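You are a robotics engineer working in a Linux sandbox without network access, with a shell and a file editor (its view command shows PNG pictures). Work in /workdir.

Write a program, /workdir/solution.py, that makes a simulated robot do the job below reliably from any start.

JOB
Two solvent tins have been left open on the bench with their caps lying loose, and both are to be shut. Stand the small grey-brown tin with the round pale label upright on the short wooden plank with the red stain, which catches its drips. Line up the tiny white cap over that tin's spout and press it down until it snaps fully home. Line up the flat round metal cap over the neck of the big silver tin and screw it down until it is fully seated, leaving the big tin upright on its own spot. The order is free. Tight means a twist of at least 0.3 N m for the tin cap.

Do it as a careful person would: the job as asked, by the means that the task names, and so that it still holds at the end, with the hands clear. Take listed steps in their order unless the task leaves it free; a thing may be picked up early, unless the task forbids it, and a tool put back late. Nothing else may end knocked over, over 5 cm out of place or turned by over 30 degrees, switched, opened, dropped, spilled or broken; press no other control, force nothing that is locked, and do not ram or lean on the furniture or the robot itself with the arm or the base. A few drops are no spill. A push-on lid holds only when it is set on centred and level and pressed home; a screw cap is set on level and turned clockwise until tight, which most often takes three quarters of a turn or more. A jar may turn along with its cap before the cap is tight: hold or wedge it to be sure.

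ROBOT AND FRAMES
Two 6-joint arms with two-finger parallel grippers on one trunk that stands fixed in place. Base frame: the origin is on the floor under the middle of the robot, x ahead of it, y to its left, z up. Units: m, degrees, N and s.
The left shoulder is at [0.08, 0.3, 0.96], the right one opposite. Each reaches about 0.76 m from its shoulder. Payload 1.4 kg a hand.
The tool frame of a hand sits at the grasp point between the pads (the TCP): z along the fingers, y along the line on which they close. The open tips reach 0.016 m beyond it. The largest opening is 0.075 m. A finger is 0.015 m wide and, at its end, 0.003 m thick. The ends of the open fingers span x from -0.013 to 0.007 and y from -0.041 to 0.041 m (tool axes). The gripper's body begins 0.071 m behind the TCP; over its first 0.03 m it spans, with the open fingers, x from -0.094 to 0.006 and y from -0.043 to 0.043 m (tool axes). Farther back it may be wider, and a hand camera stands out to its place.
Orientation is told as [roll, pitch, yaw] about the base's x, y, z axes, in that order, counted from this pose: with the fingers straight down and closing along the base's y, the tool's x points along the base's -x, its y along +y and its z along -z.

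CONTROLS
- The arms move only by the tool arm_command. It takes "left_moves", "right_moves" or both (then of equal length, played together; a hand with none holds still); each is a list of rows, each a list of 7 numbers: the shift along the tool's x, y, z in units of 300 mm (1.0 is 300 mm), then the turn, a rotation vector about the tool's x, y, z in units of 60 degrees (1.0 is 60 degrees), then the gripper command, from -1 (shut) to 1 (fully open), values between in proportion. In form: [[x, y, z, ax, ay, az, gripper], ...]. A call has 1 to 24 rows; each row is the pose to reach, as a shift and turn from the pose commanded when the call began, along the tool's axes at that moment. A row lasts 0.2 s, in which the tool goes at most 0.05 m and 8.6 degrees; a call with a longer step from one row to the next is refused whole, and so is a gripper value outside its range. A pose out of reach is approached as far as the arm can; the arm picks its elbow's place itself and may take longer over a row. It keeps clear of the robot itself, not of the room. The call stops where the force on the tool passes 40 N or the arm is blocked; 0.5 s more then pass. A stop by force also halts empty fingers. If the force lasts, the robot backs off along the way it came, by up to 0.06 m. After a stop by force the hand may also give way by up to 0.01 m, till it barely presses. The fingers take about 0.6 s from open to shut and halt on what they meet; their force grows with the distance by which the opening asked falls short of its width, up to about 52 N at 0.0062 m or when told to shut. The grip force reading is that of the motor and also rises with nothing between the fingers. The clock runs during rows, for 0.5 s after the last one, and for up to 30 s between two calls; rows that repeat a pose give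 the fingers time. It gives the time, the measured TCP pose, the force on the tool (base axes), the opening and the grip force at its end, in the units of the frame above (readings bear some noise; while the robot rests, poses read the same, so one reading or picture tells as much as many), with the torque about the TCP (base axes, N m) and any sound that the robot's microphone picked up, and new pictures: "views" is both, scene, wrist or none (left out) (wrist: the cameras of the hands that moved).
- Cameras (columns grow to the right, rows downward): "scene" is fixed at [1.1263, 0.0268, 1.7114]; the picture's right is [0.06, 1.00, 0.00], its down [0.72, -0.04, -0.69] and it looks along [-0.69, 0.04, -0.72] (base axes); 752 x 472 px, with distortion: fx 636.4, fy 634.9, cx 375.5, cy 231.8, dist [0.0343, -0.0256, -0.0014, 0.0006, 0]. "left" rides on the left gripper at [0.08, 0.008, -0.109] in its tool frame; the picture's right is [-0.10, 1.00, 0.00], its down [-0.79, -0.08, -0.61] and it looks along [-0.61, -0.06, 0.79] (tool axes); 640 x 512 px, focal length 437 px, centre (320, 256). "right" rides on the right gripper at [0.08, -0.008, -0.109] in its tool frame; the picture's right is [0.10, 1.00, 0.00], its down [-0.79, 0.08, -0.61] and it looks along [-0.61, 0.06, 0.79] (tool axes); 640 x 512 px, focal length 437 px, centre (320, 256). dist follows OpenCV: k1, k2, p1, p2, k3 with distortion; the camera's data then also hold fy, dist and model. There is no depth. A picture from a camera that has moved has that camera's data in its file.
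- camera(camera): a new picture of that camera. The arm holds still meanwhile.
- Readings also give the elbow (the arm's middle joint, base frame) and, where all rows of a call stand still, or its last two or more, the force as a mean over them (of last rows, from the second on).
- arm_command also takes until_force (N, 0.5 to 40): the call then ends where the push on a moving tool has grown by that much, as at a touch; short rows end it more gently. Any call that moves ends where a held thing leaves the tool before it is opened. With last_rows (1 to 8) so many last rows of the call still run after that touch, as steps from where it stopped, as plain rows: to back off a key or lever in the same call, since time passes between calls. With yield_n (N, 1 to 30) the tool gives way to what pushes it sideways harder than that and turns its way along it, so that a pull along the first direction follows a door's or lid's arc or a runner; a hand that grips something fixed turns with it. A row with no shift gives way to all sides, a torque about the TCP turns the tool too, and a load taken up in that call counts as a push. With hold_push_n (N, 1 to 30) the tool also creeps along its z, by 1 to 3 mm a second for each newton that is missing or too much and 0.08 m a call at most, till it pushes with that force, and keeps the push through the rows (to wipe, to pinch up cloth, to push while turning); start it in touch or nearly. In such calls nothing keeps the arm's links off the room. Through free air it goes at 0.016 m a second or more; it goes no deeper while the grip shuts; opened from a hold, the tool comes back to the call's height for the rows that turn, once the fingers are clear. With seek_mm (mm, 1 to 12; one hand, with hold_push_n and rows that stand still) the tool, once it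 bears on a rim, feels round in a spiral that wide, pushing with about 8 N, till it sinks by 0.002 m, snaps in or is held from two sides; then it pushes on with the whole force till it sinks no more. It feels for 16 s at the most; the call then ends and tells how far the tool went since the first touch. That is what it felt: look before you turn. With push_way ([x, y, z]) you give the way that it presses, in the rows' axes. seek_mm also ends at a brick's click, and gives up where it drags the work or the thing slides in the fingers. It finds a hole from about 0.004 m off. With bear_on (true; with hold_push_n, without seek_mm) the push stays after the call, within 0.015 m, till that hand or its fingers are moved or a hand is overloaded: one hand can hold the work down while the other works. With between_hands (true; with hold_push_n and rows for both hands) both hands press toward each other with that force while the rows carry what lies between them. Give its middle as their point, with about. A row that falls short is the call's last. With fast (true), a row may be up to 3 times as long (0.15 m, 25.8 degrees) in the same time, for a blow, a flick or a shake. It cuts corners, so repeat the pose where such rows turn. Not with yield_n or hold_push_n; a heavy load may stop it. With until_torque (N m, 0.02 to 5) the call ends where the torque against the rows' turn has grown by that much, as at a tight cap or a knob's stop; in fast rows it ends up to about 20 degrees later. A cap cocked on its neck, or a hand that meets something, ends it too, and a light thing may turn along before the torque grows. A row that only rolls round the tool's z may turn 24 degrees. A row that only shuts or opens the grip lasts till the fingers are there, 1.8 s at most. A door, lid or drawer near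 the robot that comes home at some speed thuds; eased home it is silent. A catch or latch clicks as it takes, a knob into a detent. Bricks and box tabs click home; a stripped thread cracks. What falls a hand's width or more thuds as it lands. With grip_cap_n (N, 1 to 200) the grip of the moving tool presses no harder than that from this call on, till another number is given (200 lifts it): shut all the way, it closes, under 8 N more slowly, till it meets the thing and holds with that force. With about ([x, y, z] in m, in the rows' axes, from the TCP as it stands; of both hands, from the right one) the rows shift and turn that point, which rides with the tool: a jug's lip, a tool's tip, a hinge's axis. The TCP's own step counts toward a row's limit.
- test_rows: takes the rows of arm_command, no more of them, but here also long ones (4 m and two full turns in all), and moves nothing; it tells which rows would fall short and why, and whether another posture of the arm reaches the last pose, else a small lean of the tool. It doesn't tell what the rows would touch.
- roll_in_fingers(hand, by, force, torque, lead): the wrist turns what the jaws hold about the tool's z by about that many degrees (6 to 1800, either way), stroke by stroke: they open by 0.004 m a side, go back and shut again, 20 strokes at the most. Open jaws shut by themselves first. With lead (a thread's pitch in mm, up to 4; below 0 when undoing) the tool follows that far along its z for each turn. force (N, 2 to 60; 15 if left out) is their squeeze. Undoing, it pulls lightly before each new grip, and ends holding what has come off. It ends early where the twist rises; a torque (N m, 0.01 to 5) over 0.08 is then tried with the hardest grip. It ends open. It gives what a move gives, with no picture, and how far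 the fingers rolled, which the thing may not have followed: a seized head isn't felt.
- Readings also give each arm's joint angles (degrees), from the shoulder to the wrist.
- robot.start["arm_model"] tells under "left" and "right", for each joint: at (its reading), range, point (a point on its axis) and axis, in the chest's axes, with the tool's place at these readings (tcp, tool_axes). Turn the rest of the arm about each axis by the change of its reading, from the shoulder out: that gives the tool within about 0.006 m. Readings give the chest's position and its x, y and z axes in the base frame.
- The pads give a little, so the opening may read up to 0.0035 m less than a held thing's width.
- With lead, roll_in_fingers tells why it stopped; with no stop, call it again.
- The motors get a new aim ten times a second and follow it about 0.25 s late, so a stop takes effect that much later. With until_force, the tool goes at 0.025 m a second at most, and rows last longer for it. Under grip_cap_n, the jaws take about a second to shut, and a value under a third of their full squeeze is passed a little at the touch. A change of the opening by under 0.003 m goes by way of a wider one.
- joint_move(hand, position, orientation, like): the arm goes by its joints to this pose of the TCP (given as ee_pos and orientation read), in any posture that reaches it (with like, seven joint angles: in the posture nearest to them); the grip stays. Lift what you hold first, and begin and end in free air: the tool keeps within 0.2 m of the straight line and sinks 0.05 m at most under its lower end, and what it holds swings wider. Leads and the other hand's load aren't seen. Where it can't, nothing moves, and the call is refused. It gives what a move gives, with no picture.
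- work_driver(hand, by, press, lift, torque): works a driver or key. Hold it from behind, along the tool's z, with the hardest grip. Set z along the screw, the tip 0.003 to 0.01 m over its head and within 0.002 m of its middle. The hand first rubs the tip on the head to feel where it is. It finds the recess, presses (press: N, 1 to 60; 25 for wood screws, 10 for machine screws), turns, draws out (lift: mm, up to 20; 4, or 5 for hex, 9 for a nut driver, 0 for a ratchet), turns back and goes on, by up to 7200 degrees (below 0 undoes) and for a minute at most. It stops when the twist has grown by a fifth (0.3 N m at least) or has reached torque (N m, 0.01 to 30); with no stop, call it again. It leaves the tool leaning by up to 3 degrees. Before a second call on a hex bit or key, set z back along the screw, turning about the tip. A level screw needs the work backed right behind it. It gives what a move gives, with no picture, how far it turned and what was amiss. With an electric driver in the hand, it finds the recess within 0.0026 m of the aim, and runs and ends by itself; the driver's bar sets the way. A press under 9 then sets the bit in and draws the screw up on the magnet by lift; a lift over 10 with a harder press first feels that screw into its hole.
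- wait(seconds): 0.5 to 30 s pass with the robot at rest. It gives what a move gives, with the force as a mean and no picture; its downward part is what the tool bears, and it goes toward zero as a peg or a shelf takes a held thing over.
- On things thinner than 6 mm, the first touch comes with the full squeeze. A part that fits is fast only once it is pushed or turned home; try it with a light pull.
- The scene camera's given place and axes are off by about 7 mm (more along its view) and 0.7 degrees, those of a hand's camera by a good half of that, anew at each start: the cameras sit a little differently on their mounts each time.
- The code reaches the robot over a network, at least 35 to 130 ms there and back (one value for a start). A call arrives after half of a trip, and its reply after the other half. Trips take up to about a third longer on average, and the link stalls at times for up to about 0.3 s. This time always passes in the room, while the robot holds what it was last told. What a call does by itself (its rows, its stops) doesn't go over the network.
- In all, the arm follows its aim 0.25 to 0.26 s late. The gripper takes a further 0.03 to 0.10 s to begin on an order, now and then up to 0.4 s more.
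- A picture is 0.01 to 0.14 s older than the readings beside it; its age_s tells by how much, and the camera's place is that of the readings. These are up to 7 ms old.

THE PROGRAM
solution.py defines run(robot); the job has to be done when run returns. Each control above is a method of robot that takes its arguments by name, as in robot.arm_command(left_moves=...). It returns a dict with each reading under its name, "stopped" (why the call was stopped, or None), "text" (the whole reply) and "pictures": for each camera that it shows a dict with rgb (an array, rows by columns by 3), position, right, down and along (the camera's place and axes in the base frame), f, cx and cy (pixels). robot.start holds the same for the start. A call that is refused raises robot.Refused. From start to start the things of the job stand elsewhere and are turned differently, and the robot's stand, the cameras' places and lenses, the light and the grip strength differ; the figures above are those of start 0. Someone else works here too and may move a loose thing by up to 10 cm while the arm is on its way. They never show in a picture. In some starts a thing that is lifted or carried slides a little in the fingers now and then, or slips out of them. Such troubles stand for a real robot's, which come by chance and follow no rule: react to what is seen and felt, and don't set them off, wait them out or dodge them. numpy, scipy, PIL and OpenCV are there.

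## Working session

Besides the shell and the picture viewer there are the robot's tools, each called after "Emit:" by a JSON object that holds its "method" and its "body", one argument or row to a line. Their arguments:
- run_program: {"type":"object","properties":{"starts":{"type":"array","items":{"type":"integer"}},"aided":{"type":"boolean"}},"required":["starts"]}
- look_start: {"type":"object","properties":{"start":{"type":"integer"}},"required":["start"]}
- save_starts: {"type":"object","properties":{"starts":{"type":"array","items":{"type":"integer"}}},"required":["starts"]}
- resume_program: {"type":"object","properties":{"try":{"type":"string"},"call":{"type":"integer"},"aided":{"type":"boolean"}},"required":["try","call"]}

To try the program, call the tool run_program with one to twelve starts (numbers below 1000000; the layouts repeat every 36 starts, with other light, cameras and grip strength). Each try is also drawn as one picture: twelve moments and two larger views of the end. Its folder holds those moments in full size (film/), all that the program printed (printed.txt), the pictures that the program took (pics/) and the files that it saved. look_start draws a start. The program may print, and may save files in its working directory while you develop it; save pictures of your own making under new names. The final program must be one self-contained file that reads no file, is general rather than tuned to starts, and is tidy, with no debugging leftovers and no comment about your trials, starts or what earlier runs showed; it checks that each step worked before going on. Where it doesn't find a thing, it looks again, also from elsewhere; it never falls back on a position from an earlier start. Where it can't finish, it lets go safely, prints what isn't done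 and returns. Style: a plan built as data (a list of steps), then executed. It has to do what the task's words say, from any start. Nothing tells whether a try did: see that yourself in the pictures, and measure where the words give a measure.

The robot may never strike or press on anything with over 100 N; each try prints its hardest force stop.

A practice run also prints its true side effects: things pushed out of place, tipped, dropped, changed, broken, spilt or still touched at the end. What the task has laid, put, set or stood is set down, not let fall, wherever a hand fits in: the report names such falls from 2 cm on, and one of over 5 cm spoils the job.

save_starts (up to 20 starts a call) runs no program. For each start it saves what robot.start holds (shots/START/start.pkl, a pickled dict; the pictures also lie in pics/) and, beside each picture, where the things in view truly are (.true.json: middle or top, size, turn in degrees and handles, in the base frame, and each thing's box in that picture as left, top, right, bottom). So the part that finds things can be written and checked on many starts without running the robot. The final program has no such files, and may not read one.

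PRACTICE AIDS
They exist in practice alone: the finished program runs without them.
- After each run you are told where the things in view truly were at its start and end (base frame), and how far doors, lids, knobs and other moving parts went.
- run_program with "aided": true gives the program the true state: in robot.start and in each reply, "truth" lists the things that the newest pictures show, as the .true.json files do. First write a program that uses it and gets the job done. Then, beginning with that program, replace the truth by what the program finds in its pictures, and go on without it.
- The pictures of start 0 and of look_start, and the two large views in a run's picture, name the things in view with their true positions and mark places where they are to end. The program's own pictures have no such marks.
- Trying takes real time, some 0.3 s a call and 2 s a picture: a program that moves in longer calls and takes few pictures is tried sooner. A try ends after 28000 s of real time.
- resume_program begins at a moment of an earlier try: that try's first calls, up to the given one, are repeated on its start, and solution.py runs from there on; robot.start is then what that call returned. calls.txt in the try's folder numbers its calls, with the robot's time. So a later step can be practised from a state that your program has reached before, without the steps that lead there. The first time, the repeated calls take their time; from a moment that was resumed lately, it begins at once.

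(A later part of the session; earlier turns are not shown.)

```bash
cd /workdir; grep -h "NOT\|{" /tmp/o1 /tmp/o2 | cut -c1-12,240-; grep -c SLIDE /tmp/o1 /tmp/o2
```

```text
1 +0.02  l:w NOT DONE ['press the whit', 'stand the smal'] {'the right arm has no clear way.'}
/tmp/o1:15
/tmp/o2:15
```

Emit:
{"method": "run_program", "body": {
  "starts": [26],
  "aided": true
}}

```text
start 26: the program ran to its end; ended at 700 s after 389 calls; force stops 0; side effects: none; picture: runs/022_start26/film.png
truly, at the start (base frame, m): naphtha tin middle [0.52, 0.03, 0.962], turned -90.0 degrees; finish test plank middle [0.498, 0.31, 0.91], turned -110.0 degrees; thinner tin middle [0.54, -0.17, 0.993], turned -90.0 degrees; spout cap middle [0.47, 0.1, 0.908], turned -90.0 degrees; tin cap middle [0.48, -0.07, 0.906], turned -90.0 degrees; nine volt battery middle [0.71, 0.185, 0.924], turned -90.0 degrees; grimy bridge cover middle [0.725, 0.35, 0.908], turned -78.0 degrees; spare pickup middle [0.73, 0.25, 0.908], turned -82.0 degrees; solder spool middle [0.72, -0.18, 0.917], turned -150.0 degrees
truly, at the end (base frame, m): naphtha tin middle [0.504, 0.31, 0.982], turned -88.0 degrees; finish test plank middle [0.498, 0.31, 0.91], turned -110.0 degrees; thinner tin middle [0.541, -0.166, 0.993], turned -96.0 degrees; spout cap middle [0.504, 0.31, 1.04], turned -94.0 degrees; tin cap middle [0.48, -0.074, 0.906], turned -90.0 degrees
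truly, parts that move: cleaner start button slides from 0 (shut) to 3 (open) mm: -0 at the start, -0 to -0 on the way, -0 at the end; meter dial turns from 0 (shut) to 100 (open) degrees: 0 at the start, 0 to 0 on the way, 0 at the end
Trouble with 'set the metal cap on the big tin's neck': the big tin is not where it was seen.
Trouble with 'set the metal cap on the big tin's neck': the big tin is not where it was seen.
Trouble with 'set the metal cap on the big tin's neck': the big tin is not where it was seen.
Trouble with 'screw the metal cap tight': the right hand has no room to turn the metal cap.
Trouble with 'screw the metal cap tight': the right hand has no room to turn the metal cap.
Trouble with 'screw the metal cap tight': the right hand has no room to turn the metal cap.
Not done: set the metal cap on the big tin's neck.
Not done: screw the metal cap tight.
```

```bash
cd /workdir; head -130 runs/022_start26/log.txt | cut -c1-230
```

```text
1[2]     ~ l F 0.0 yaw 0 dp [0.6 0.5 0.8] dR [ 0.1  0.2 -0.2] T 0.0 w 0.075
3[5]     ~ r F 0.0 yaw 0 dp [-1.4  1.7  0.9] dR [ 0.1  0.2 -0. ] T 0.03 w 0.0752
32[34] FOUND bench 0.8971 edge 0.398 big tin [ 546. -169.  896.] -90 s0.51; small tin [525.  31. 897.] 90 s0.52; plank [503. 310. 897.] 70 s0.56; metal cap [485. -69. 898.] 0 s0.68; white cap [475. 101. 898.] 0 s0.66
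32[34] STEP press the white cap home on the small tin
32[34] move_in left white cap [470. 103. 918.] yaw -26 pitch 40 margin 66
35[64]     match l 35 white cap [-0.1 -0.1] s0.81
37[66]     match l 37 white cap [ 0.2 -0.4] s0.69
39[70]   grasp white cap 0.0119 dp [ 0.4  1.6 -3.3]
42[79]   watch right [ 438.  -46. 1083.] yaw 45 pitch 54
43[79]     match r 43 small tin [-0.3 -0.1] s0.56
45[82]     match l 45 small tin [0.2 0.1] s0.42
45[82]     match l 45 mouth [-0.  -0.1] s0.47
45[82]     match l 45 white cap [-0.5  0.2] s0.64
46[82]     match r 46 small tin [ 0.2 -0. ] s0.45
46[82]     match r 46 mouth [-0.   0.5] s0.50
46[82]     match r 46 white cap [ 1.6 -4.6] s0.54
46[82]   OFFSET [-0.7 -0.8 10. ] dp [0.5 0.1 1.4] roll 0.0 spout cap:[[0.52, 0.03, 1.045], -94.0, 0, [1.037, 1.053]]
49[85]     match l 49 small tin [0.2 0. ] s0.51
49[85]     match l 49 mouth [-0.1 -0.2] s0.61
49[85]     match l 49 white cap [-0.4 -0.4] s0.60
50[85]     match r 50 small tin [0.2 0.3] s0.44
50[85]     match r 50 mouth [-0. -0.] s0.52
50[85]     match r 50 white cap [ 0.1 -0.4] s0.52
50[85]   OFFSET [ 0.5 -0.9  1.6] dp [ 0.3 -1.2 -3.1] roll 0.6 spout cap:[[0.52, 0.029, 1.034], -95.0, 1, [1.026, 1.042]]
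53[88]     match l 53 small tin [ 0.1 -0.1] s0.50
53[88]     match l 53 mouth [-0. -0.] s0.61
53[88]     match l 53 white cap [-0.6 -0.1] s0.65
54[88]     match r 54 small tin [ 0.3 -0.3] s0.43
54[88]     match r 54 mouth [ 0.  -0.1] s0.48
54[88]     match r 54 white cap [-0.  -0.5] s0.67
54[88]   OFFSET [-0.3 -0.3  5.9] dp [-0.1 -1.2 -1.6] roll 1.2 spout cap:[[0.519, 0.03, 1.038], -96.0, 1, [1.03, 1.047]]
55[92]     ~ l F 0.0 yaw -32 dp [-0.1 -1.2 -1.2] dR [-0.   0.2 -0.3] T 0.03 w 0.0122
56[93]     ~ l F 0.0 yaw -32 dp [-0.  -1.4  0.8] dR [-0.2  0.  -0.3] T -0.01 w 0.0122
57[94]     ~ l F 3 yaw -32 dp [-0.8 -1.2 -0.3] dR [-0.1  0.  -0.3] T -0.02 w 0.0122
58[94]     ~ l F 5 yaw -32 dp [-1. -1. -1.] dR [-0.1  0.1 -0.3] T -0.03 w 0.0122
59[95]     ~ l F 7 yaw -32 dp [-1.6 -1.4 -1.4] dR [ 0.1  0.3 -0.4] T -0.03 w 0.0122
60[96]     ~ l F 9 yaw -32 dp [-1.8 -1.1 -1.7] dR [ 0.1  0.4 -0.3] T 0.0 w 0.0122
61[97]     ~ l F 11 yaw -32 dp [-2.3 -0.8 -2.5] dR [ 0.2  0.5 -0.3] T 0.04 w 0.0122
   >> 62 heard: snap
62[98]     ~ l F 13 yaw -32 dp [-3.4 -0.1 -3.9] dR [ 0.4  0.9 -0.3] T -0.06 w 0.0122
63[98]     ~ l F 15 yaw -32 dp [-3.1 -0.3 -4.6] dR [ 0.4  0.9 -0.3] T -0.03 w 0.0122
64[100]     ~ l F 0.0 yaw -32 dp [ 0.5 -0.  -0.6] dR [-0.4 -0.1 -0. ] T 0.04 w 0.0122
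64[100]   release left
66[103]     ~ l F 0.0 yaw -32 dp [1.2 0.9 0.6] dR [ 0.1 -0.2  0.1] T 0.01 w 0.0403
67[103]     match l 67 white cap [1.1 0.2] s0.73
72[114] STEP stand the small tin on the plank
72[114] move_in left small tin [525.  31. 972.] yaw 0 pitch 45 margin 44
75[119]     match l 75 small tin [ 1.6 -0.5] s0.39
77[120]     match l 77 small tin [0.3 1.1] s0.37
80[126]   grasp small tin 0.0458 dp [-0.1 -0.8 -0.5]
85[144]   watch right [ 468.  198. 1021.] yaw 76 pitch 60
86[144]     match r 86 plank [ 1.5 -1.1] s0.68
90[149]     ~ l F 0.0 yaw 1 dp [3.7 0.9 3.5] dR [ 0.  -0.9  0.1] T -0.05 w 0.0458
90[149]   release left
92[152]     ~ l F 0.0 yaw 1 dp [1.4 0.  3.2] dR [ 0.  -0.4 -0.1] T 0.02 w 0.0748
93[152]     match r 93 small tin [-0.8 -4.3] s0.35
98[166] STEP set the metal cap on the big tin's neck
98[166] move_in right metal cap [481. -72. 916.] yaw 39 pitch 40 margin 65
101[171]     match r 101 metal cap [ 0.8 -0.8] s0.84
103[173]     match r 103 metal cap [-0.2 -0.3] s0.73
105[176]   grasp metal cap 0.0298 dp [ 0.4 -0.8 -2.4]
109[192]   watch left [ 468.  -57. 1170.] yaw -63 pitch 60
110[192]     match l 110 big tin [0. 0.] s0.00
Trouble with 'set the metal cap on the big tin's neck': the big tin is not where it was seen.
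111[193]     ~ l F 0.0 yaw -63 dp [ 0.4 -0.7 -4.9] dR [ 0.4  0.5 -0.1] T 0.03 w 0.0748
111[193]   release left
113[196]     ~ l F 0.0 yaw -63 dp [ 0.7 -0.9  0.6] dR [-0.3 -0.4 -0.1] T 0.04 w 0.0748
114[198]     ~ r F 0.0 yaw 12 dp [ 0.4 -0.1 -0.9] dR [-0.1  0.4 -0.3] T 0.07 w 0.0298
117[208]     ~ r F 0.0 yaw 39 dp [-0.3 -0.1  0.8] dR [-0.2 -0.2  0.1] T 0.03 w 0.0298
117[208]   release right
119[211]     ~ r F 0.0 yaw 39 dp [-0.4  1.7  0.1] dR [ 0.   0.1 -0.2] T -0.03 w 0.0546
152[255] FOUND bench 0.8971 edge 0.398 big tin [ 546. -165.  897.] -95 s0.52; small tin [509. 310. 918.] 94 s0.39; plank [503. 310. 897.] 70 s0.53; metal cap [486. -69. 898.] 0 s0.69; white cap [ 510.  310. 1030.] 0 s0.62
152[255] STEP set the metal cap on the big tin's neck
152[255] move_in right metal cap [481. -72. 916.] yaw 28 pitch 40 margin 66
155[266]     match r 155 metal cap [ 0.3 -0.4] s0.78
157[267]     match r 157 metal cap [ 0.  -0.4] s0.72
159[271]   grasp metal cap 0.0299 dp [ 0.5  1.  -0.2]
163[286]   watch left [ 465.  -53. 1170.] yaw -62 pitch 60
164[286]     match l 164 big tin [0. 0.] s0.00
Trouble with 'set the metal cap on the big tin's neck': the big tin is not where it was seen.
165[287]     ~ l F 0.0 yaw -62 dp [-0.6  1.2 -1.9] dR [0.3 0.1 0. ] T 0.03 w 0.0748
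165[287]   release left
167[290]     ~ l F 0.0 yaw -62 dp [ 0.7  0.9 -0.9] dR [0.1 0.  0.1] T 0.06 w 0.0748
168[292]     ~ r F 0.0 yaw 13 dp [-0.6 -0.8  1.3] dR [-0.1 -0.  -0. ] T 0.02 w 0.0299
171[302]     ~ r F 0.0 yaw 28 dp [ 0.9 -0.1  2.5] dR [ 0.4 -0.4 -0. ] T -0.07 w 0.0299
171[302]   release right
173[305]     ~ r F 0.0 yaw 28 dp [-0.5 -0.2 -2.4] dR [-0.4 -0.   0.1] T 0.03 w 0.0548
206[352] FOUND bench 0.8971 edge 0.398 big tin [ 546. -165.  897.] -95 s0.52; small tin [509. 310. 918.] 94 s0.38; plank [503. 310. 897.] 70 s0.54; metal cap [486. -71. 898.] 0 s0.70; white cap [ 510.  310. 1030.] 0 s0.64
206[352] STEP set the metal cap on the big tin's neck
206[352] move_in right metal cap [482. -73. 916.] yaw 28 pitch 40 margin 66
209[377]     match r 209 metal cap [ 0.7 -0.9] s0.80
211[379]     match r 211 metal cap [-0.6 -0.3] s0.77
213[385]   grasp metal cap 0.0299 dp [ 0.1  1.  -2.1]
217[400]   watch left [ 465.  -53. 1170.] yaw -62 pitch 60
218[400]     match l 218 big tin [0. 0.] s0.00
Trouble with 'set the metal cap on the big tin's neck': the big tin is not where it was seen.
219[402]     ~ l F 0.0 yaw -62 dp [ 0.2 -0.7 -2.7] dR [ 0.2  0.2 -0.1] T 0.02 w 0.0748
219[402]   release left
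221[405]     ~ l F 0.0 yaw -62 dp [ 0.7 -1.  -1.5] dR [-0.1  0.3  0. ] T 0.06 w 0.0748
222[407]     ~ r F 0.0 yaw 13 dp [0.2 1.2 0.3] dR [0.  0.1 0.2] T 0.01 w 0.0299
225[417]     ~ r F 0.0 yaw 28 dp [-0.5 -0.2  1.8] dR [-0.  -0.1  0.1] T -0.06 w 0.0299
225[417]   release right
227[420]     ~ r F 0.0 yaw 28 dp [ 0.2 -0.  -3.2] dR [0.  0.2 0.2] T 0.06 w 0.0549
260[472] FOUND bench 0.8971 edge 0.398 big tin [ 546. -165.  897.] -95 s0.51; small tin [509. 311. 918.] 95 s0.38; plank [503. 310. 897.] 70 s0.53; metal cap [486. -73. 898.] 0 s0.68; white cap [ 510.  310. 1029.] 0 s0.62
260[472] STEP screw the metal cap tight
260[472] move_in left big tin [ 549. -131. 1030.] yaw -95 pitch 85 margin 16
264[497]     match l 264 big tin [-0.1 -1. ] s0.73
266[499]     match l 266 big tin [ 0.2 -1.2] s0.68
269[505]   grasp big tin 0.0523 dp [ 0.1  0.1 -0.3]
Trouble with 'screw the metal cap tight': the right hand has no room to turn the metal cap.
270[506]     ~ l F 0.0 yaw -95 dp [-0.4 -0.1 -0.2] dR [-0.1 -0.2  0. ] T -0.06 w 0.0519
270[506]   release left
272[509]     ~ l F 0.0 yaw -95 dp [ 1.   0.4 -4.8] dR [ 0.   0.4 -0. ] T 0.08 w 0.075
303[553] FOUND bench 0.8971 edge 0.398 big tin [ 547. -165.  897.] -95 s0.52; small tin [508. 310. 918.] 95 s0.38; plank [503. 310. 897.] 70 s0.54; metal cap [486. -73. 898.] 0 s0.69; white cap [ 510.  310. 1030.] 0 s0.63
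303[553] STEP screw the metal cap tight
303[553] move_in left big tin [ 550. -131. 1029.] yaw -95 pitch 85 margin 15
307[572]     match l 307 big tin [-0.2 -1.4] s0.67
309[573]     match l 309 big tin [ 0.8 -1.5] s0.72
311[577]   grasp big tin 0.0517 dp [-0.6 -0.6 -0.5]
Trouble with 'screw the metal cap tight': the right hand has no room to turn the metal cap.
312[579]     ~ l F 0.0 yaw -95 dp [-1.  -0.6 -0.4] dR [-0.   0.5 -0.2] T 0.02 w 0.0517
312[579]   release left
314[582]     ~ l F 0.0 yaw -95 dp [-0.5 -0.7 -6.5] dR [ 0.2  0.5 -0.2] T 0.09 w 0.0748
345[625] FOUND bench 0.8971 edge 0.398 big tin [ 547. -165.  897.] -95 s0.52; small tin [509. 310. 918.] 94 s0.39; plank [503. 310. 897.] 70 s0.54; metal cap [486. -73. 898.] 0 s0.68; white cap [ 510.  310. 1030.] 0 s0.62
345[625] STEP screw the metal cap tight
345[625] move_in left big tin [ 550. -131. 1029.] yaw -95 pitch 85 margin 15
349[642]     match l 349 big tin [ 1.  -1.5] s0.73
351[644]     match l 351 big tin [-0.8 -1.5] s0.69
355[650]   grasp big tin 0.0518 dp [-0.7 -0.8 -2.6]
Trouble with 'screw the metal cap tight': the right hand has no room to turn the metal cap.
```

```bash
cd /workdir && wc -l src/*.py dev/*.py && cat mk.sh env.sh
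```

```text
   123 src/a_geom.py
   198 src/b_calib.py
    77 src/c_view.py
   143 src/d_shapes.py
   135 src/d_things.py
   189 src/e_arm.py
   178 src/f_survey.py
    90 src/g_grip.py
   310 src/h_steps.py
    70 src/i_main.py
    70 dev/ba.py
    42 dev/base.py
     7 dev/calall.py
     9 dev/crops.py
    25 dev/d.py
    27 dev/e1.py
    21 dev/e10.py
    17 dev/e11.py
    14 dev/e12.py
    14 dev/e13.py
    23 dev/e2.py
    22 dev/e3.py
    19 dev/e4.py
     3 dev/e5.py
     7 dev/e6.py
    13 dev/e7.py
    12 dev/e8.py
    24 dev/e9.py
    66 dev/hooks.py
    31 dev/lib.py
    52 dev/mock.py
     8 dev/mont.py
    24 dev/reach.py
    45 dev/rob.py
    16 dev/t1.py
    10 dev/t10.py
     4 dev/t11.py
    10 dev/t12.py
    18 dev/t13.py
     9 dev/t14.py
     8 dev/t15.py
     4 dev/t16.py
    10 dev/t17.py
    31 dev/t18.py
     7 dev/t19.py
    14 dev/t2.py
    19 dev/t20.py
    40 dev/t21.py
    10 dev/t22.py
    22 dev/t23.py
     5 dev/t24.py
     8 dev/t25.py
    35 dev/t3.py
    14 dev/t4.py
    14 dev/t5.py
    33 dev/t6.py
    14 dev/t7.py
    17 dev/t8.py
    55 dev/t9.py
    35 dev/viz.py
  2570 total
#!/bin/bash
# ./mk.sh [RUN/jobN.pkl] : dev build ; ./mk.sh final
cd /workdir
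if [ "$1" = final ]; then cat src/[a-w]_*.py > solution.py
else cat src/[a-w]_*.py dev/d.py dev/hooks.py > solution.py; [ -n "$1" ] && echo "RESUME='$1'" >> solution.py; [ -n "$2" ] && cat $2 >> solution.py; fi
python3 -m py_compile solution.py
export MALLOC_TRIM_THRESHOLD_=2000000000 MALLOC_MMAP_THRESHOLD_=2000000000 OMP_NUM_THREADS=1
```

```bash
cd /workdir && cat src/a_geom.py src/b_calib.py src/c_view.py
```

```text
import copy
from collections import Counter, namedtuple
from itertools import product

import cv2
import numpy as np
from scipy.linalg import block_diag
from scipy.sparse import coo_matrix
from scipy.sparse.csgraph import connected_components
from scipy.spatial.transform import Rotation

# ---------------------------------------------------------------- geometry

UP = np.array([0.0, 0.0, 1.0])
FINGERS_DOWN = np.diag([-1.0, 1.0, -1.0])


def turn(vector):
    """Rotation matrix of a rotation vector in radians."""
    return cv2.Rodrigues(np.asarray(vector, float))[0]


def turn_of(rotation):
    """Rotation vector, in degrees, of a rotation matrix."""
    return Rotation.from_matrix(rotation).as_rotvec(degrees=True)


def rx(degrees):
    return turn([np.radians(degrees), 0, 0])


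def ry(degrees):
    return turn([0, np.radians(degrees), 0])


def rz(degrees):
    return turn([0, 0, np.radians(degrees)])


def aim(yaw, pitch, roll=0.0):
    """Tool axes with the fingers raised by `pitch` from straight down, toward the bearing `yaw`."""
    return rz(yaw) @ ry(-pitch) @ FINGERS_DOWN @ rz(roll)


def heading(yaw):
    return rz(yaw)[:, 0]


def bearing(vector):
    return float(np.degrees(np.arctan2(vector[1], vector[0])))


def wrap(angle, period=360.0):
    return (angle + period / 2) % period - period / 2


def unit(vectors):
    return vectors / np.maximum(np.linalg.norm(vectors, axis=-1, keepdims=True), 1e-12)


def skew(v):
    return np.cross(np.eye(3), v[..., None, :])


# ---------------------------------------------------------------- arm kinematics

SIDE = {"left": 1, "right": -1}
UPPER_ARM, FOREARM, FOREARM_BEND, WRIST = 0.264, 0.2522, 13.76, 0.0743
TCP_FROM_WRIST = np.array([0.044, 0.0, 0.166])
JOINT_LOW = np.array([-120, -85, 27, -85, -84, -114])
JOINT_HIGH = np.array([120, 112, 172, 86, 84, 114])


def arm_root(hand):
    return np.array([0.06, 0.3 * SIDE[hand], 0.96])


def forward(hand, q):
    """TCP place, tool axes, joint points and joint axes for six joint angles in degrees."""
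    swing, pitch = rz(q[0]), q[1] + q[2] + q[3]
    links = [[0, 0, 0], [0.02, 0, 0], UPPER_ARM * ry(q[1])[:, 2],
             FOREARM * ry(q[1] + q[2] - FOREARM_BEND)[:, 2], WRIST * ry(pitch)[:, 2], [0, 0, 0]]
    points = arm_root(hand) + np.cumsum(links, axis=0) @ swing.T
    wrist = swing @ ry(pitch - 180)
    axes = wrist @ rx(q[4]) @ FINGERS_DOWN @ rz(q[5])
    joint_axes = np.array([UP, swing[:, 1], swing[:, 1], swing[:, 1], wrist[:, 0], axes[:, 2]])
    return points[5] + axes @ TCP_FROM_WRIST, axes, points, joint_axes


def inverse(hand, place, axes):
    """The elbow-up joint angles for a tool pose; out of reach they lie beyond the joints' ranges."""
    wrist = np.asarray(place) - axes @ TCP_FROM_WRIST - arm_root(hand)
    swing = bearing(wrist)
    local = rz(-swing) @ axes
    side = np.degrees(np.arcsin(np.clip(local[1, 2], -1, 1)))
    pitch = wrap(np.degrees(np.arctan2(local[0, 2], local[2, 2])) - 120) + 120
    out = np.hypot(wrist[0], wrist[1]) - 0.02 - WRIST * np.sin(np.radians(pitch))
    up = wrist[2] - WRIST * np.cos(np.radians(pitch))
    cosine = (out ** 2 + up ** 2 - UPPER_ARM ** 2 - FOREARM ** 2) / (2 * UPPER_ARM * FOREARM)
    bend = np.arccos(np.clip(cosine, -1, 1))
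    shoulder = np.degrees(np.arctan2(out, up) - np.arctan2(FOREARM * np.sin(bend), UPPER_ARM + FOREARM * cosine))
    elbow = np.degrees(bend) + FOREARM_BEND
    roll = bearing(((ry(pitch - 180) @ rx(side) @ FINGERS_DOWN).T @ local)[:, 0])
    return np.array([swing, shoulder, elbow, pitch - shoulder - elbow, side, roll])


def margin(q):
    """Degrees left to the nearest end of a joint's range."""
    return float(min((q - JOINT_LOW).min(), (JOINT_HIGH - q).min()))


def jacobian(hand, q, point):
    """Shift of a point on the hand and turn of the hand for a radian at each joint (6 x 6)."""
    _, _, points, axes = forward(hand, q)
    return np.vstack([np.cross(axes, point - points).T, axes.T])


def gravity_torques(hand, q):
    _, tool, points, axes = forward(hand, q)
    masses = [(1, 1.5, (points[1] + points[2]) / 2), (2, 1.0, (points[2] + points[3]) / 2),
              (3, 0.8, points[4]), (5, 0.7, points[4] + 0.06 * tool[:, 2])]
    return np.array([sum(axes[j] @ np.cross(at - points[j], -9.8 * mass * UP)
                         for link, mass, at in masses if link >= j) for j in range(6)])


# ---------------------------------------------------------------- self-calibration

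CAMERA_PLACE = {"left": np.array([0.080, 0.0076, -0.109]), "right": np.array([0.0805, -0.008, -0.109])}
CAMERA_AXES = {hand: Rotation.from_matrix(np.array([[-0.10 * s, 1.0, 0.0], [-0.787, -0.079 * s, -0.612],
                                                    [-0.609, -0.061 * s, 0.790]]).T).as_matrix()
               for hand, s in SIDE.items()}
FLEX = np.array([0.0, 0.043, 0.04, 0.25, 0.85, 0.0])  # degrees per N m of the arm's own weight
BACKLASH = np.array([0.14, 0.02, 0.01, 0.01, 0.07, 0.04])
# Expected size of each unknown of an arm: joint offsets (degrees), the camera's shift (mm) and turn (degrees),
# the root's shift (mm) and lean (degrees).
ERROR_SPREAD = np.r_[1.0, 0.5, 0.6, 2.5, 2.0, 2.5, [3.0] * 3, [0.3] * 3, 8.0, 8.0, 4.0, 0.5, 0.5]
JITTER = np.array([0.0003] * 3 + [0.0008] * 3)  # what is left over in a single picture (m, radians)
BENCH_REGION = ((0.35, 0.85), (-0.55, 0.55))


class Calibration:
    """Errors of the joint readings and camera mounts, found from how the room shifts between pictures."""

    def __init__(self):
        self.errors = {hand: np.zeros(len(ERROR_SPREAD)) for hand in SIDE}
        self.bench = None
        self.landmarks = np.zeros((0, 3))
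        self.descriptors = np.zeros((0, 128), np.float32)

    def joint_error(self, hand, q, slack):
        return self.errors[hand][:6] + FLEX * gravity_torques(hand, q) - BACKLASH * slack

    def mount(self, hand):
        errors = self.errors[hand]
        return CAMERA_PLACE[hand] + errors[6:9] / 1000, turn(np.radians(errors[9:12])) @ CAMERA_AXES[hand]

    def root(self, hand):
        errors = self.errors[hand]
        return arm_root(hand) + errors[12:15] / 1000, turn(np.radians([*errors[15:], 0]))

    def true_pose(self, hand, q, slack):
        place, axes = forward(hand, q + self.joint_error(hand, q, slack))[:2]
        root, lean = self.root(hand)
        return root + lean @ (place - arm_root(hand)), lean @ axes

    def joints_for(self, hand, pose, slack=0.0):
        """What the joints read when the tool truly has this pose."""
        root, lean = self.root(hand)
        q = inverse(hand, arm_root(hand) + (pose[0] - root) @ lean, lean.T @ pose[1])
        return q - self.joint_error(hand, q, slack)

    def place_view(self, view, nudge=np.zeros(6)):
        """Set the camera and tool poses of a picture; returns how they change with the arm's unknowns."""
        place, axes = self.true_pose(view.hand, view.q, view.slack)
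        offset, mount_axes = self.mount(view.hand)
        view.eye = place + axes @ offset + nudge[:3]
        view.tool_axes = turn(nudge[3:]) @ axes
        view.axes = view.tool_axes @ mount_axes
        view.tcp = view.eye - view.tool_axes @ offset
        by_lean = np.vstack([-skew(view.eye - arm_root(view.hand)), np.eye(3)])[:, :2]
        return np.hstack([np.radians(jacobian(view.hand, view.q + self.errors[view.hand][:6], view.eye)),
                          block_diag(axes / 1000, np.radians(axes)), np.eye(6, 3) / 1000, np.radians(by_lean)])

    def fit(self, views):
        """Bundle adjustment over all the pictures, with the bench top held level."""
        seen_in, track, rays, descriptors = match_views(views)
        count, each = len(views), len(ERROR_SPREAD)
        if len(track) < 30 * count:
            return False
        spread = np.r_[ERROR_SPREAD, ERROR_SPREAD, np.tile(JITTER, count), 0.02]
        unknowns = np.zeros(len(spread))
        points, level = None, None
        for step in range(16):
            self.errors = {"left": unknowns[:each], "right": unknowns[each:2 * each]}
            chain = np.hstack([np.zeros((6 * count, 2 * each)), np.eye(6 * count), np.zeros((6 * count, 1))])
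            for i, view in enumerate(views):
                first = 0 if view.hand == "left" else each
                chain[6 * i:6 * i + 6, first:first + each] = self.place_view(view, unknowns[2 * each + 6 * i:][:6])
            eyes = np.array([view.eye for view in views])[seen_in]
            axes = np.array([view.axes for view in views])[seen_in]
            if step in (0, 3, 6):
                points = triangulate(eyes, np.einsum("nij,nj->ni", axes, np.c_[rays, np.ones(len(rays))]), track)
            miss, by_point, by_camera = reproject(points[track], eyes, axes, rays)
            weight = 4 / (1 + (miss ** 2).sum(1) / max(0.7, 30 * 0.5 ** step) ** 2)
            by_unknown = by_camera @ chain.reshape(count, 6, -1)[seen_in]
            gather = coo_matrix((weight, (track, np.arange(len(track))))).tocsr()
            turned = by_point.transpose(0, 2, 1)
            own = (gather @ (turned @ by_point).reshape(-1, 9)).reshape(-1, 3, 3) + 10 * np.eye(3)
            pull = gather @ np.einsum("nij,nj->ni", turned, miss)
            cross = (gather @ (turned @ by_unknown).reshape(len(track), -1)).reshape(len(points), 3, -1)
            flat = (by_unknown * np.sqrt(weight)[:, None, None]).reshape(-1, len(spread))
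            normal = flat.T @ flat + np.diag(spread ** -2)
            slope = flat.T @ (miss * np.sqrt(weight)[:, None]).ravel() + unknowns / spread ** 2
            if step >= 9:
                near = in_region(points, BENCH_REGION)
                level = densest(points[near, 2]) if level is None else level
                height = points[:, 2] - level - unknowns[-1]
                hold = near / 0.002 ** 2 / (1 + (height / 0.0015) ** 2) ** 2
                own[:, 2, 2] += hold
                pull[:, 2] += hold * height
                cross[:, 2, -1] -= hold
                normal[-1, -1] += hold.sum()
                slope[-1] -= hold @ height
            own = np.linalg.inv(own)
            reduced = (own @ cross).reshape(-1, len(spread))
            change = -np.linalg.solve(normal - cross.reshape(-1, len(spread)).T @ reduced,
                                      slope - reduced.T @ pull.ravel())
            unknowns = unknowns + change
            points = points - np.einsum("nij,nj->ni", own, pull + cross @ change)
        good = np.linalg.norm(miss, axis=1) < 1.0
        good &= (np.bincount(track, good)[track] >= 3) & (np.trace(own, axis1=1, axis2=2)[track] < 0.01 ** 2)
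        for view in views:
            view.mask_fingers(self.mount(view.hand))
        self.bench = level + unknowns[-1]
        self.landmarks, self.descriptors = points[track[good]], descriptors[good]
        return good.sum() > 20 * count

    def register(self, view):
        """Place a new picture by the joint readings, then trim its pose to the landmarks that it shows."""
        self.place_view(view)
        view.mask_fingers(self.mount(view.hand))
        if not len(self.landmarks):
            return
        rays, descriptors = view.features()
        pixels, depth = view.project(self.landmarks)
        visible = np.where((depth > 0.08) & view.shows(pixels))[0]
        if len(visible) < 20 or len(rays) < 20:
            return
        likeness = descriptors @ self.descriptors[visible].T
        best = visible[likeness.argmax(1)]
        sure = (likeness.max(1) > 0.9) & (np.linalg.norm(pixels[best] - view.centre - rays * view.f, axis=1) < 12)
        points, rays, nudge = self.landmarks[best[sure]], rays[sure], np.zeros(6)
        spread = JITTER * [2, 2, 2, 3, 3, 3]
        for scale in (6, 3, 1.5, 1, 1) if len(points) >= 12 else ():
            miss, _, by_camera = reproject(points, view.eye[None], view.axes[None], rays)
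            weight = 1 / (1 + (miss ** 2).sum(1) / scale ** 2) ** 2
            normal = np.einsum("n,nij,nik->jk", weight, by_camera, by_camera) + np.diag(spread ** -2)
            nudge -= np.linalg.solve(normal, np.einsum("n,nij,ni->j", weight, by_camera, miss) + nudge / spread ** 2)
            self.place_view(view, nudge)


def in_region(points, region):
    (x0, x1), (y0, y1) = region
    return (points[:, 0] > x0) & (points[:, 0] < x1) & (points[:, 1] > y0) & (points[:, 1] < y1)


def densest(values, width=0.004):
    values = np.sort(values)
    start = np.argmax(np.searchsorted(values, values + width) - np.arange(len(values)))
    return values[start] + width / 2


def triangulate(eyes, directions, track):
    directions = unit(directions)
    across = np.eye(3) - directions[:, :, None] * directions[:, None, :]
    normal, right = np.zeros((track.max() + 1, 3, 3)), np.zeros((track.max() + 1, 3, 1))
    np.add.at(normal, track, across)
    np.add.at(right, track, across @ eyes[:, :, None])
    return np.linalg.solve(normal + 1e-9 * np.eye(3), right)[:, :, 0]


def reproject(points, eyes, axes, rays, focal=437.0):
    """Pixel error of each sighting, and its change with the point and with the camera's shift and turn."""
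    sight = points - eyes
    local = (sight[:, None, :] @ axes)[:, 0]
    depth = np.maximum(local[:, 2:], 0.05)
    lens = np.concatenate([np.tile(np.eye(2), (len(local), 1, 1)), -(local[:, :2] / depth)[:, :, None]], axis=2)
    by_point = (focal / depth)[:, :, None] * lens @ axes.transpose(0, 2, 1)
    return (local[:, :2] / depth - rays) * focal, by_point, np.concatenate([-by_point, by_point @ skew(sight)], axis=2)


def match_views(views):
    """Features seen in three or more pictures: picture number, track number, ray and descriptor of each sighting."""
    features = [view.features() for view in views]
    first = np.cumsum([0] + [len(rays) for rays, _ in features])
    links = [np.zeros((0, 2), int)]
    for i, (rays, descriptors) in enumerate(features):
        for j, (other_rays, other_descriptors) in enumerate(features[:i]):
            if views[i].axes[:, 2] @ views[j].axes[:, 2] < 0.45 or min(len(rays), len(other_rays)) < 20:
                continue
            likeness = descriptors @ other_descriptors.T
            rows, best = np.arange(len(rays)), likeness.argmax(1)
            top = likeness[rows, best]
            mutual = likeness.max(0)[best] <= top
            likeness[rows, best] = 0
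            sure = np.where(mutual & (1 - top < 0.64 * (1 - likeness.max(1))))[0]
            if len(sure) < 15:
                continue
            agree = cv2.findEssentialMat(rays[sure], other_rays[best[sure]], np.eye(3),
                                         cv2.USAC_FAST, 0.999, 1 / views[i].f)[1]
            if agree is not None and np.count_nonzero(agree) >= 15:
                sure = sure[agree.ravel() > 0]
                links.append(np.c_[first[i] + sure, first[j] + best[sure]])
    links = np.vstack(links)
    label = connected_components(coo_matrix((np.ones(len(links)), links.T), (first[-1],) * 2), False)[1]
    seen_in = np.repeat(np.arange(len(views)), np.diff(first))
    sightings = np.bincount(label)
    pictures = np.bincount(np.unique(np.c_[label, seen_in], axis=0)[:, 0])
    keep = ((sightings >= 3) & (sightings == pictures))[label]
    return (seen_in[keep], np.unique(label[keep], return_inverse=True)[1],
            np.vstack([rays for rays, _ in features])[keep], np.vstack([d for _, d in features])[keep])


# ---------------------------------------------------------------- pictures

# Cross-sections of a finger in the tool frame: z, the span in x, the thickness.
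FINGER_SECTIONS = [(0.0165, -0.012, 0.005, 0.003), (-0.015, -0.036, 0.007, 0.009), (-0.065, -0.09, 0.007, 0.03)]
FINGER = [np.array([[x, y, z] for z, back, front, thick in FINGER_SECTIONS[k:k + 2]
                    for x in (back, front) for y in (-0.0003, thick)]) for k in (0, 1)]
GRIPPER_BODY = np.array([[x, y, z] for x in (-0.095, 0.007) for y in (-0.06, 0.06) for z in (-0.064, -0.08)])
TIP = np.array([0.0065, 0.0, 0.0145])  # the corner of the fingertips that is lowest when they are pitched


def finger_parts(opening, side):
    return [(part + [0, opening / 2, 0]) * [1, side, 1] for part in FINGER]


class View:
    """A picture of a hand's camera with the readings that place it."""

    def __init__(self, hand, picture, q, slack, opening):
        self.hand, self.q, self.slack, self.opening = hand, q, slack, opening
        self.rgb = np.ascontiguousarray(picture["rgb"], np.uint8)
        self.f = picture["f"]
        self.centre = np.array([picture["cx"], picture["cy"]]) - 0.5
        self.eye = self.axes = self.tcp = self.tool_axes = self.free = None
        self._features = self._slopes = None

    def mask_fingers(self, mount):
        """Mark the pixels that the own gripper leaves free."""
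        self.free = np.ones(self.rgb.shape[:2], np.uint8)
        for part in finger_parts(self.opening, 1) + finger_parts(self.opening, -1) + [GRIPPER_BODY]:
            local = (part - mount[0]) @ mount[1]
            self.cover(local[:, :2] / local[:, 2:] * self.f + self.centre)

    def cover(self, pixels):
        cv2.fillConvexPoly(self.free, cv2.convexHull(np.int32(np.round(np.clip(pixels, -9999, 9999)))), 0)

    def behind(self, solids):
        """The same picture without the parts that some solids, each given by its corners, hide."""
        self.slopes()
        view = copy.copy(self)
        view.free = self.free.copy()
        for corners in solids:
            view.cover(self.project(corners)[0])
        return view

    def project(self, points):
        local = (points - self.eye) @ self.axes
        return local[..., :2] / np.maximum(local[..., 2:], 1e-3) * self.f + self.centre, local[..., 2]

    def shows(self, pixels):
        height, width = self.free.shape
        return (pixels[..., 0] > 2) & (pixels[..., 0] < width - 3) & (pixels[..., 1] > 2) & (pixels[..., 1] < height - 3)

    def features(self):
        if self._features is None:
            grey = cv2.cvtColor(self.rgb, cv2.COLOR_RGB2GRAY)
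            clear = cv2.erode(self.free, np.ones((25, 25), np.uint8))
            spots, descriptors = cv2.SIFT_create(1400, contrastThreshold=0.02).detectAndCompute(grey, clear)
            if descriptors is None:
                descriptors = np.zeros((0, 128), np.float32)
            rays = (np.array([spot.pt for spot in spots]).reshape(-1, 2) - 0.25 - self.centre) / self.f
            self._features = rays, np.sqrt(descriptors / np.maximum(descriptors.sum(1, keepdims=True), 1))
        return self._features

    def clear(self, pixels):
        """Whether pixels lie in the picture and beside the own fingers."""
        inside = self.shows(pixels)
        columns, rows = np.int32(pixels * inside[..., None]).T
        return inside & (self.free[rows, columns].T > 0)

    def slopes(self):
        """Change of each colour per pixel, to the right and downward."""
        if self._slopes is None:
            smooth = cv2.GaussianBlur(np.float32(self.rgb), (0, 0), 0.6)
            self._slopes = np.dstack([cv2.Scharr(smooth, -1, dx, 1 - dx) / 32 for dx in (1, 0)])
        return self._slopes
```

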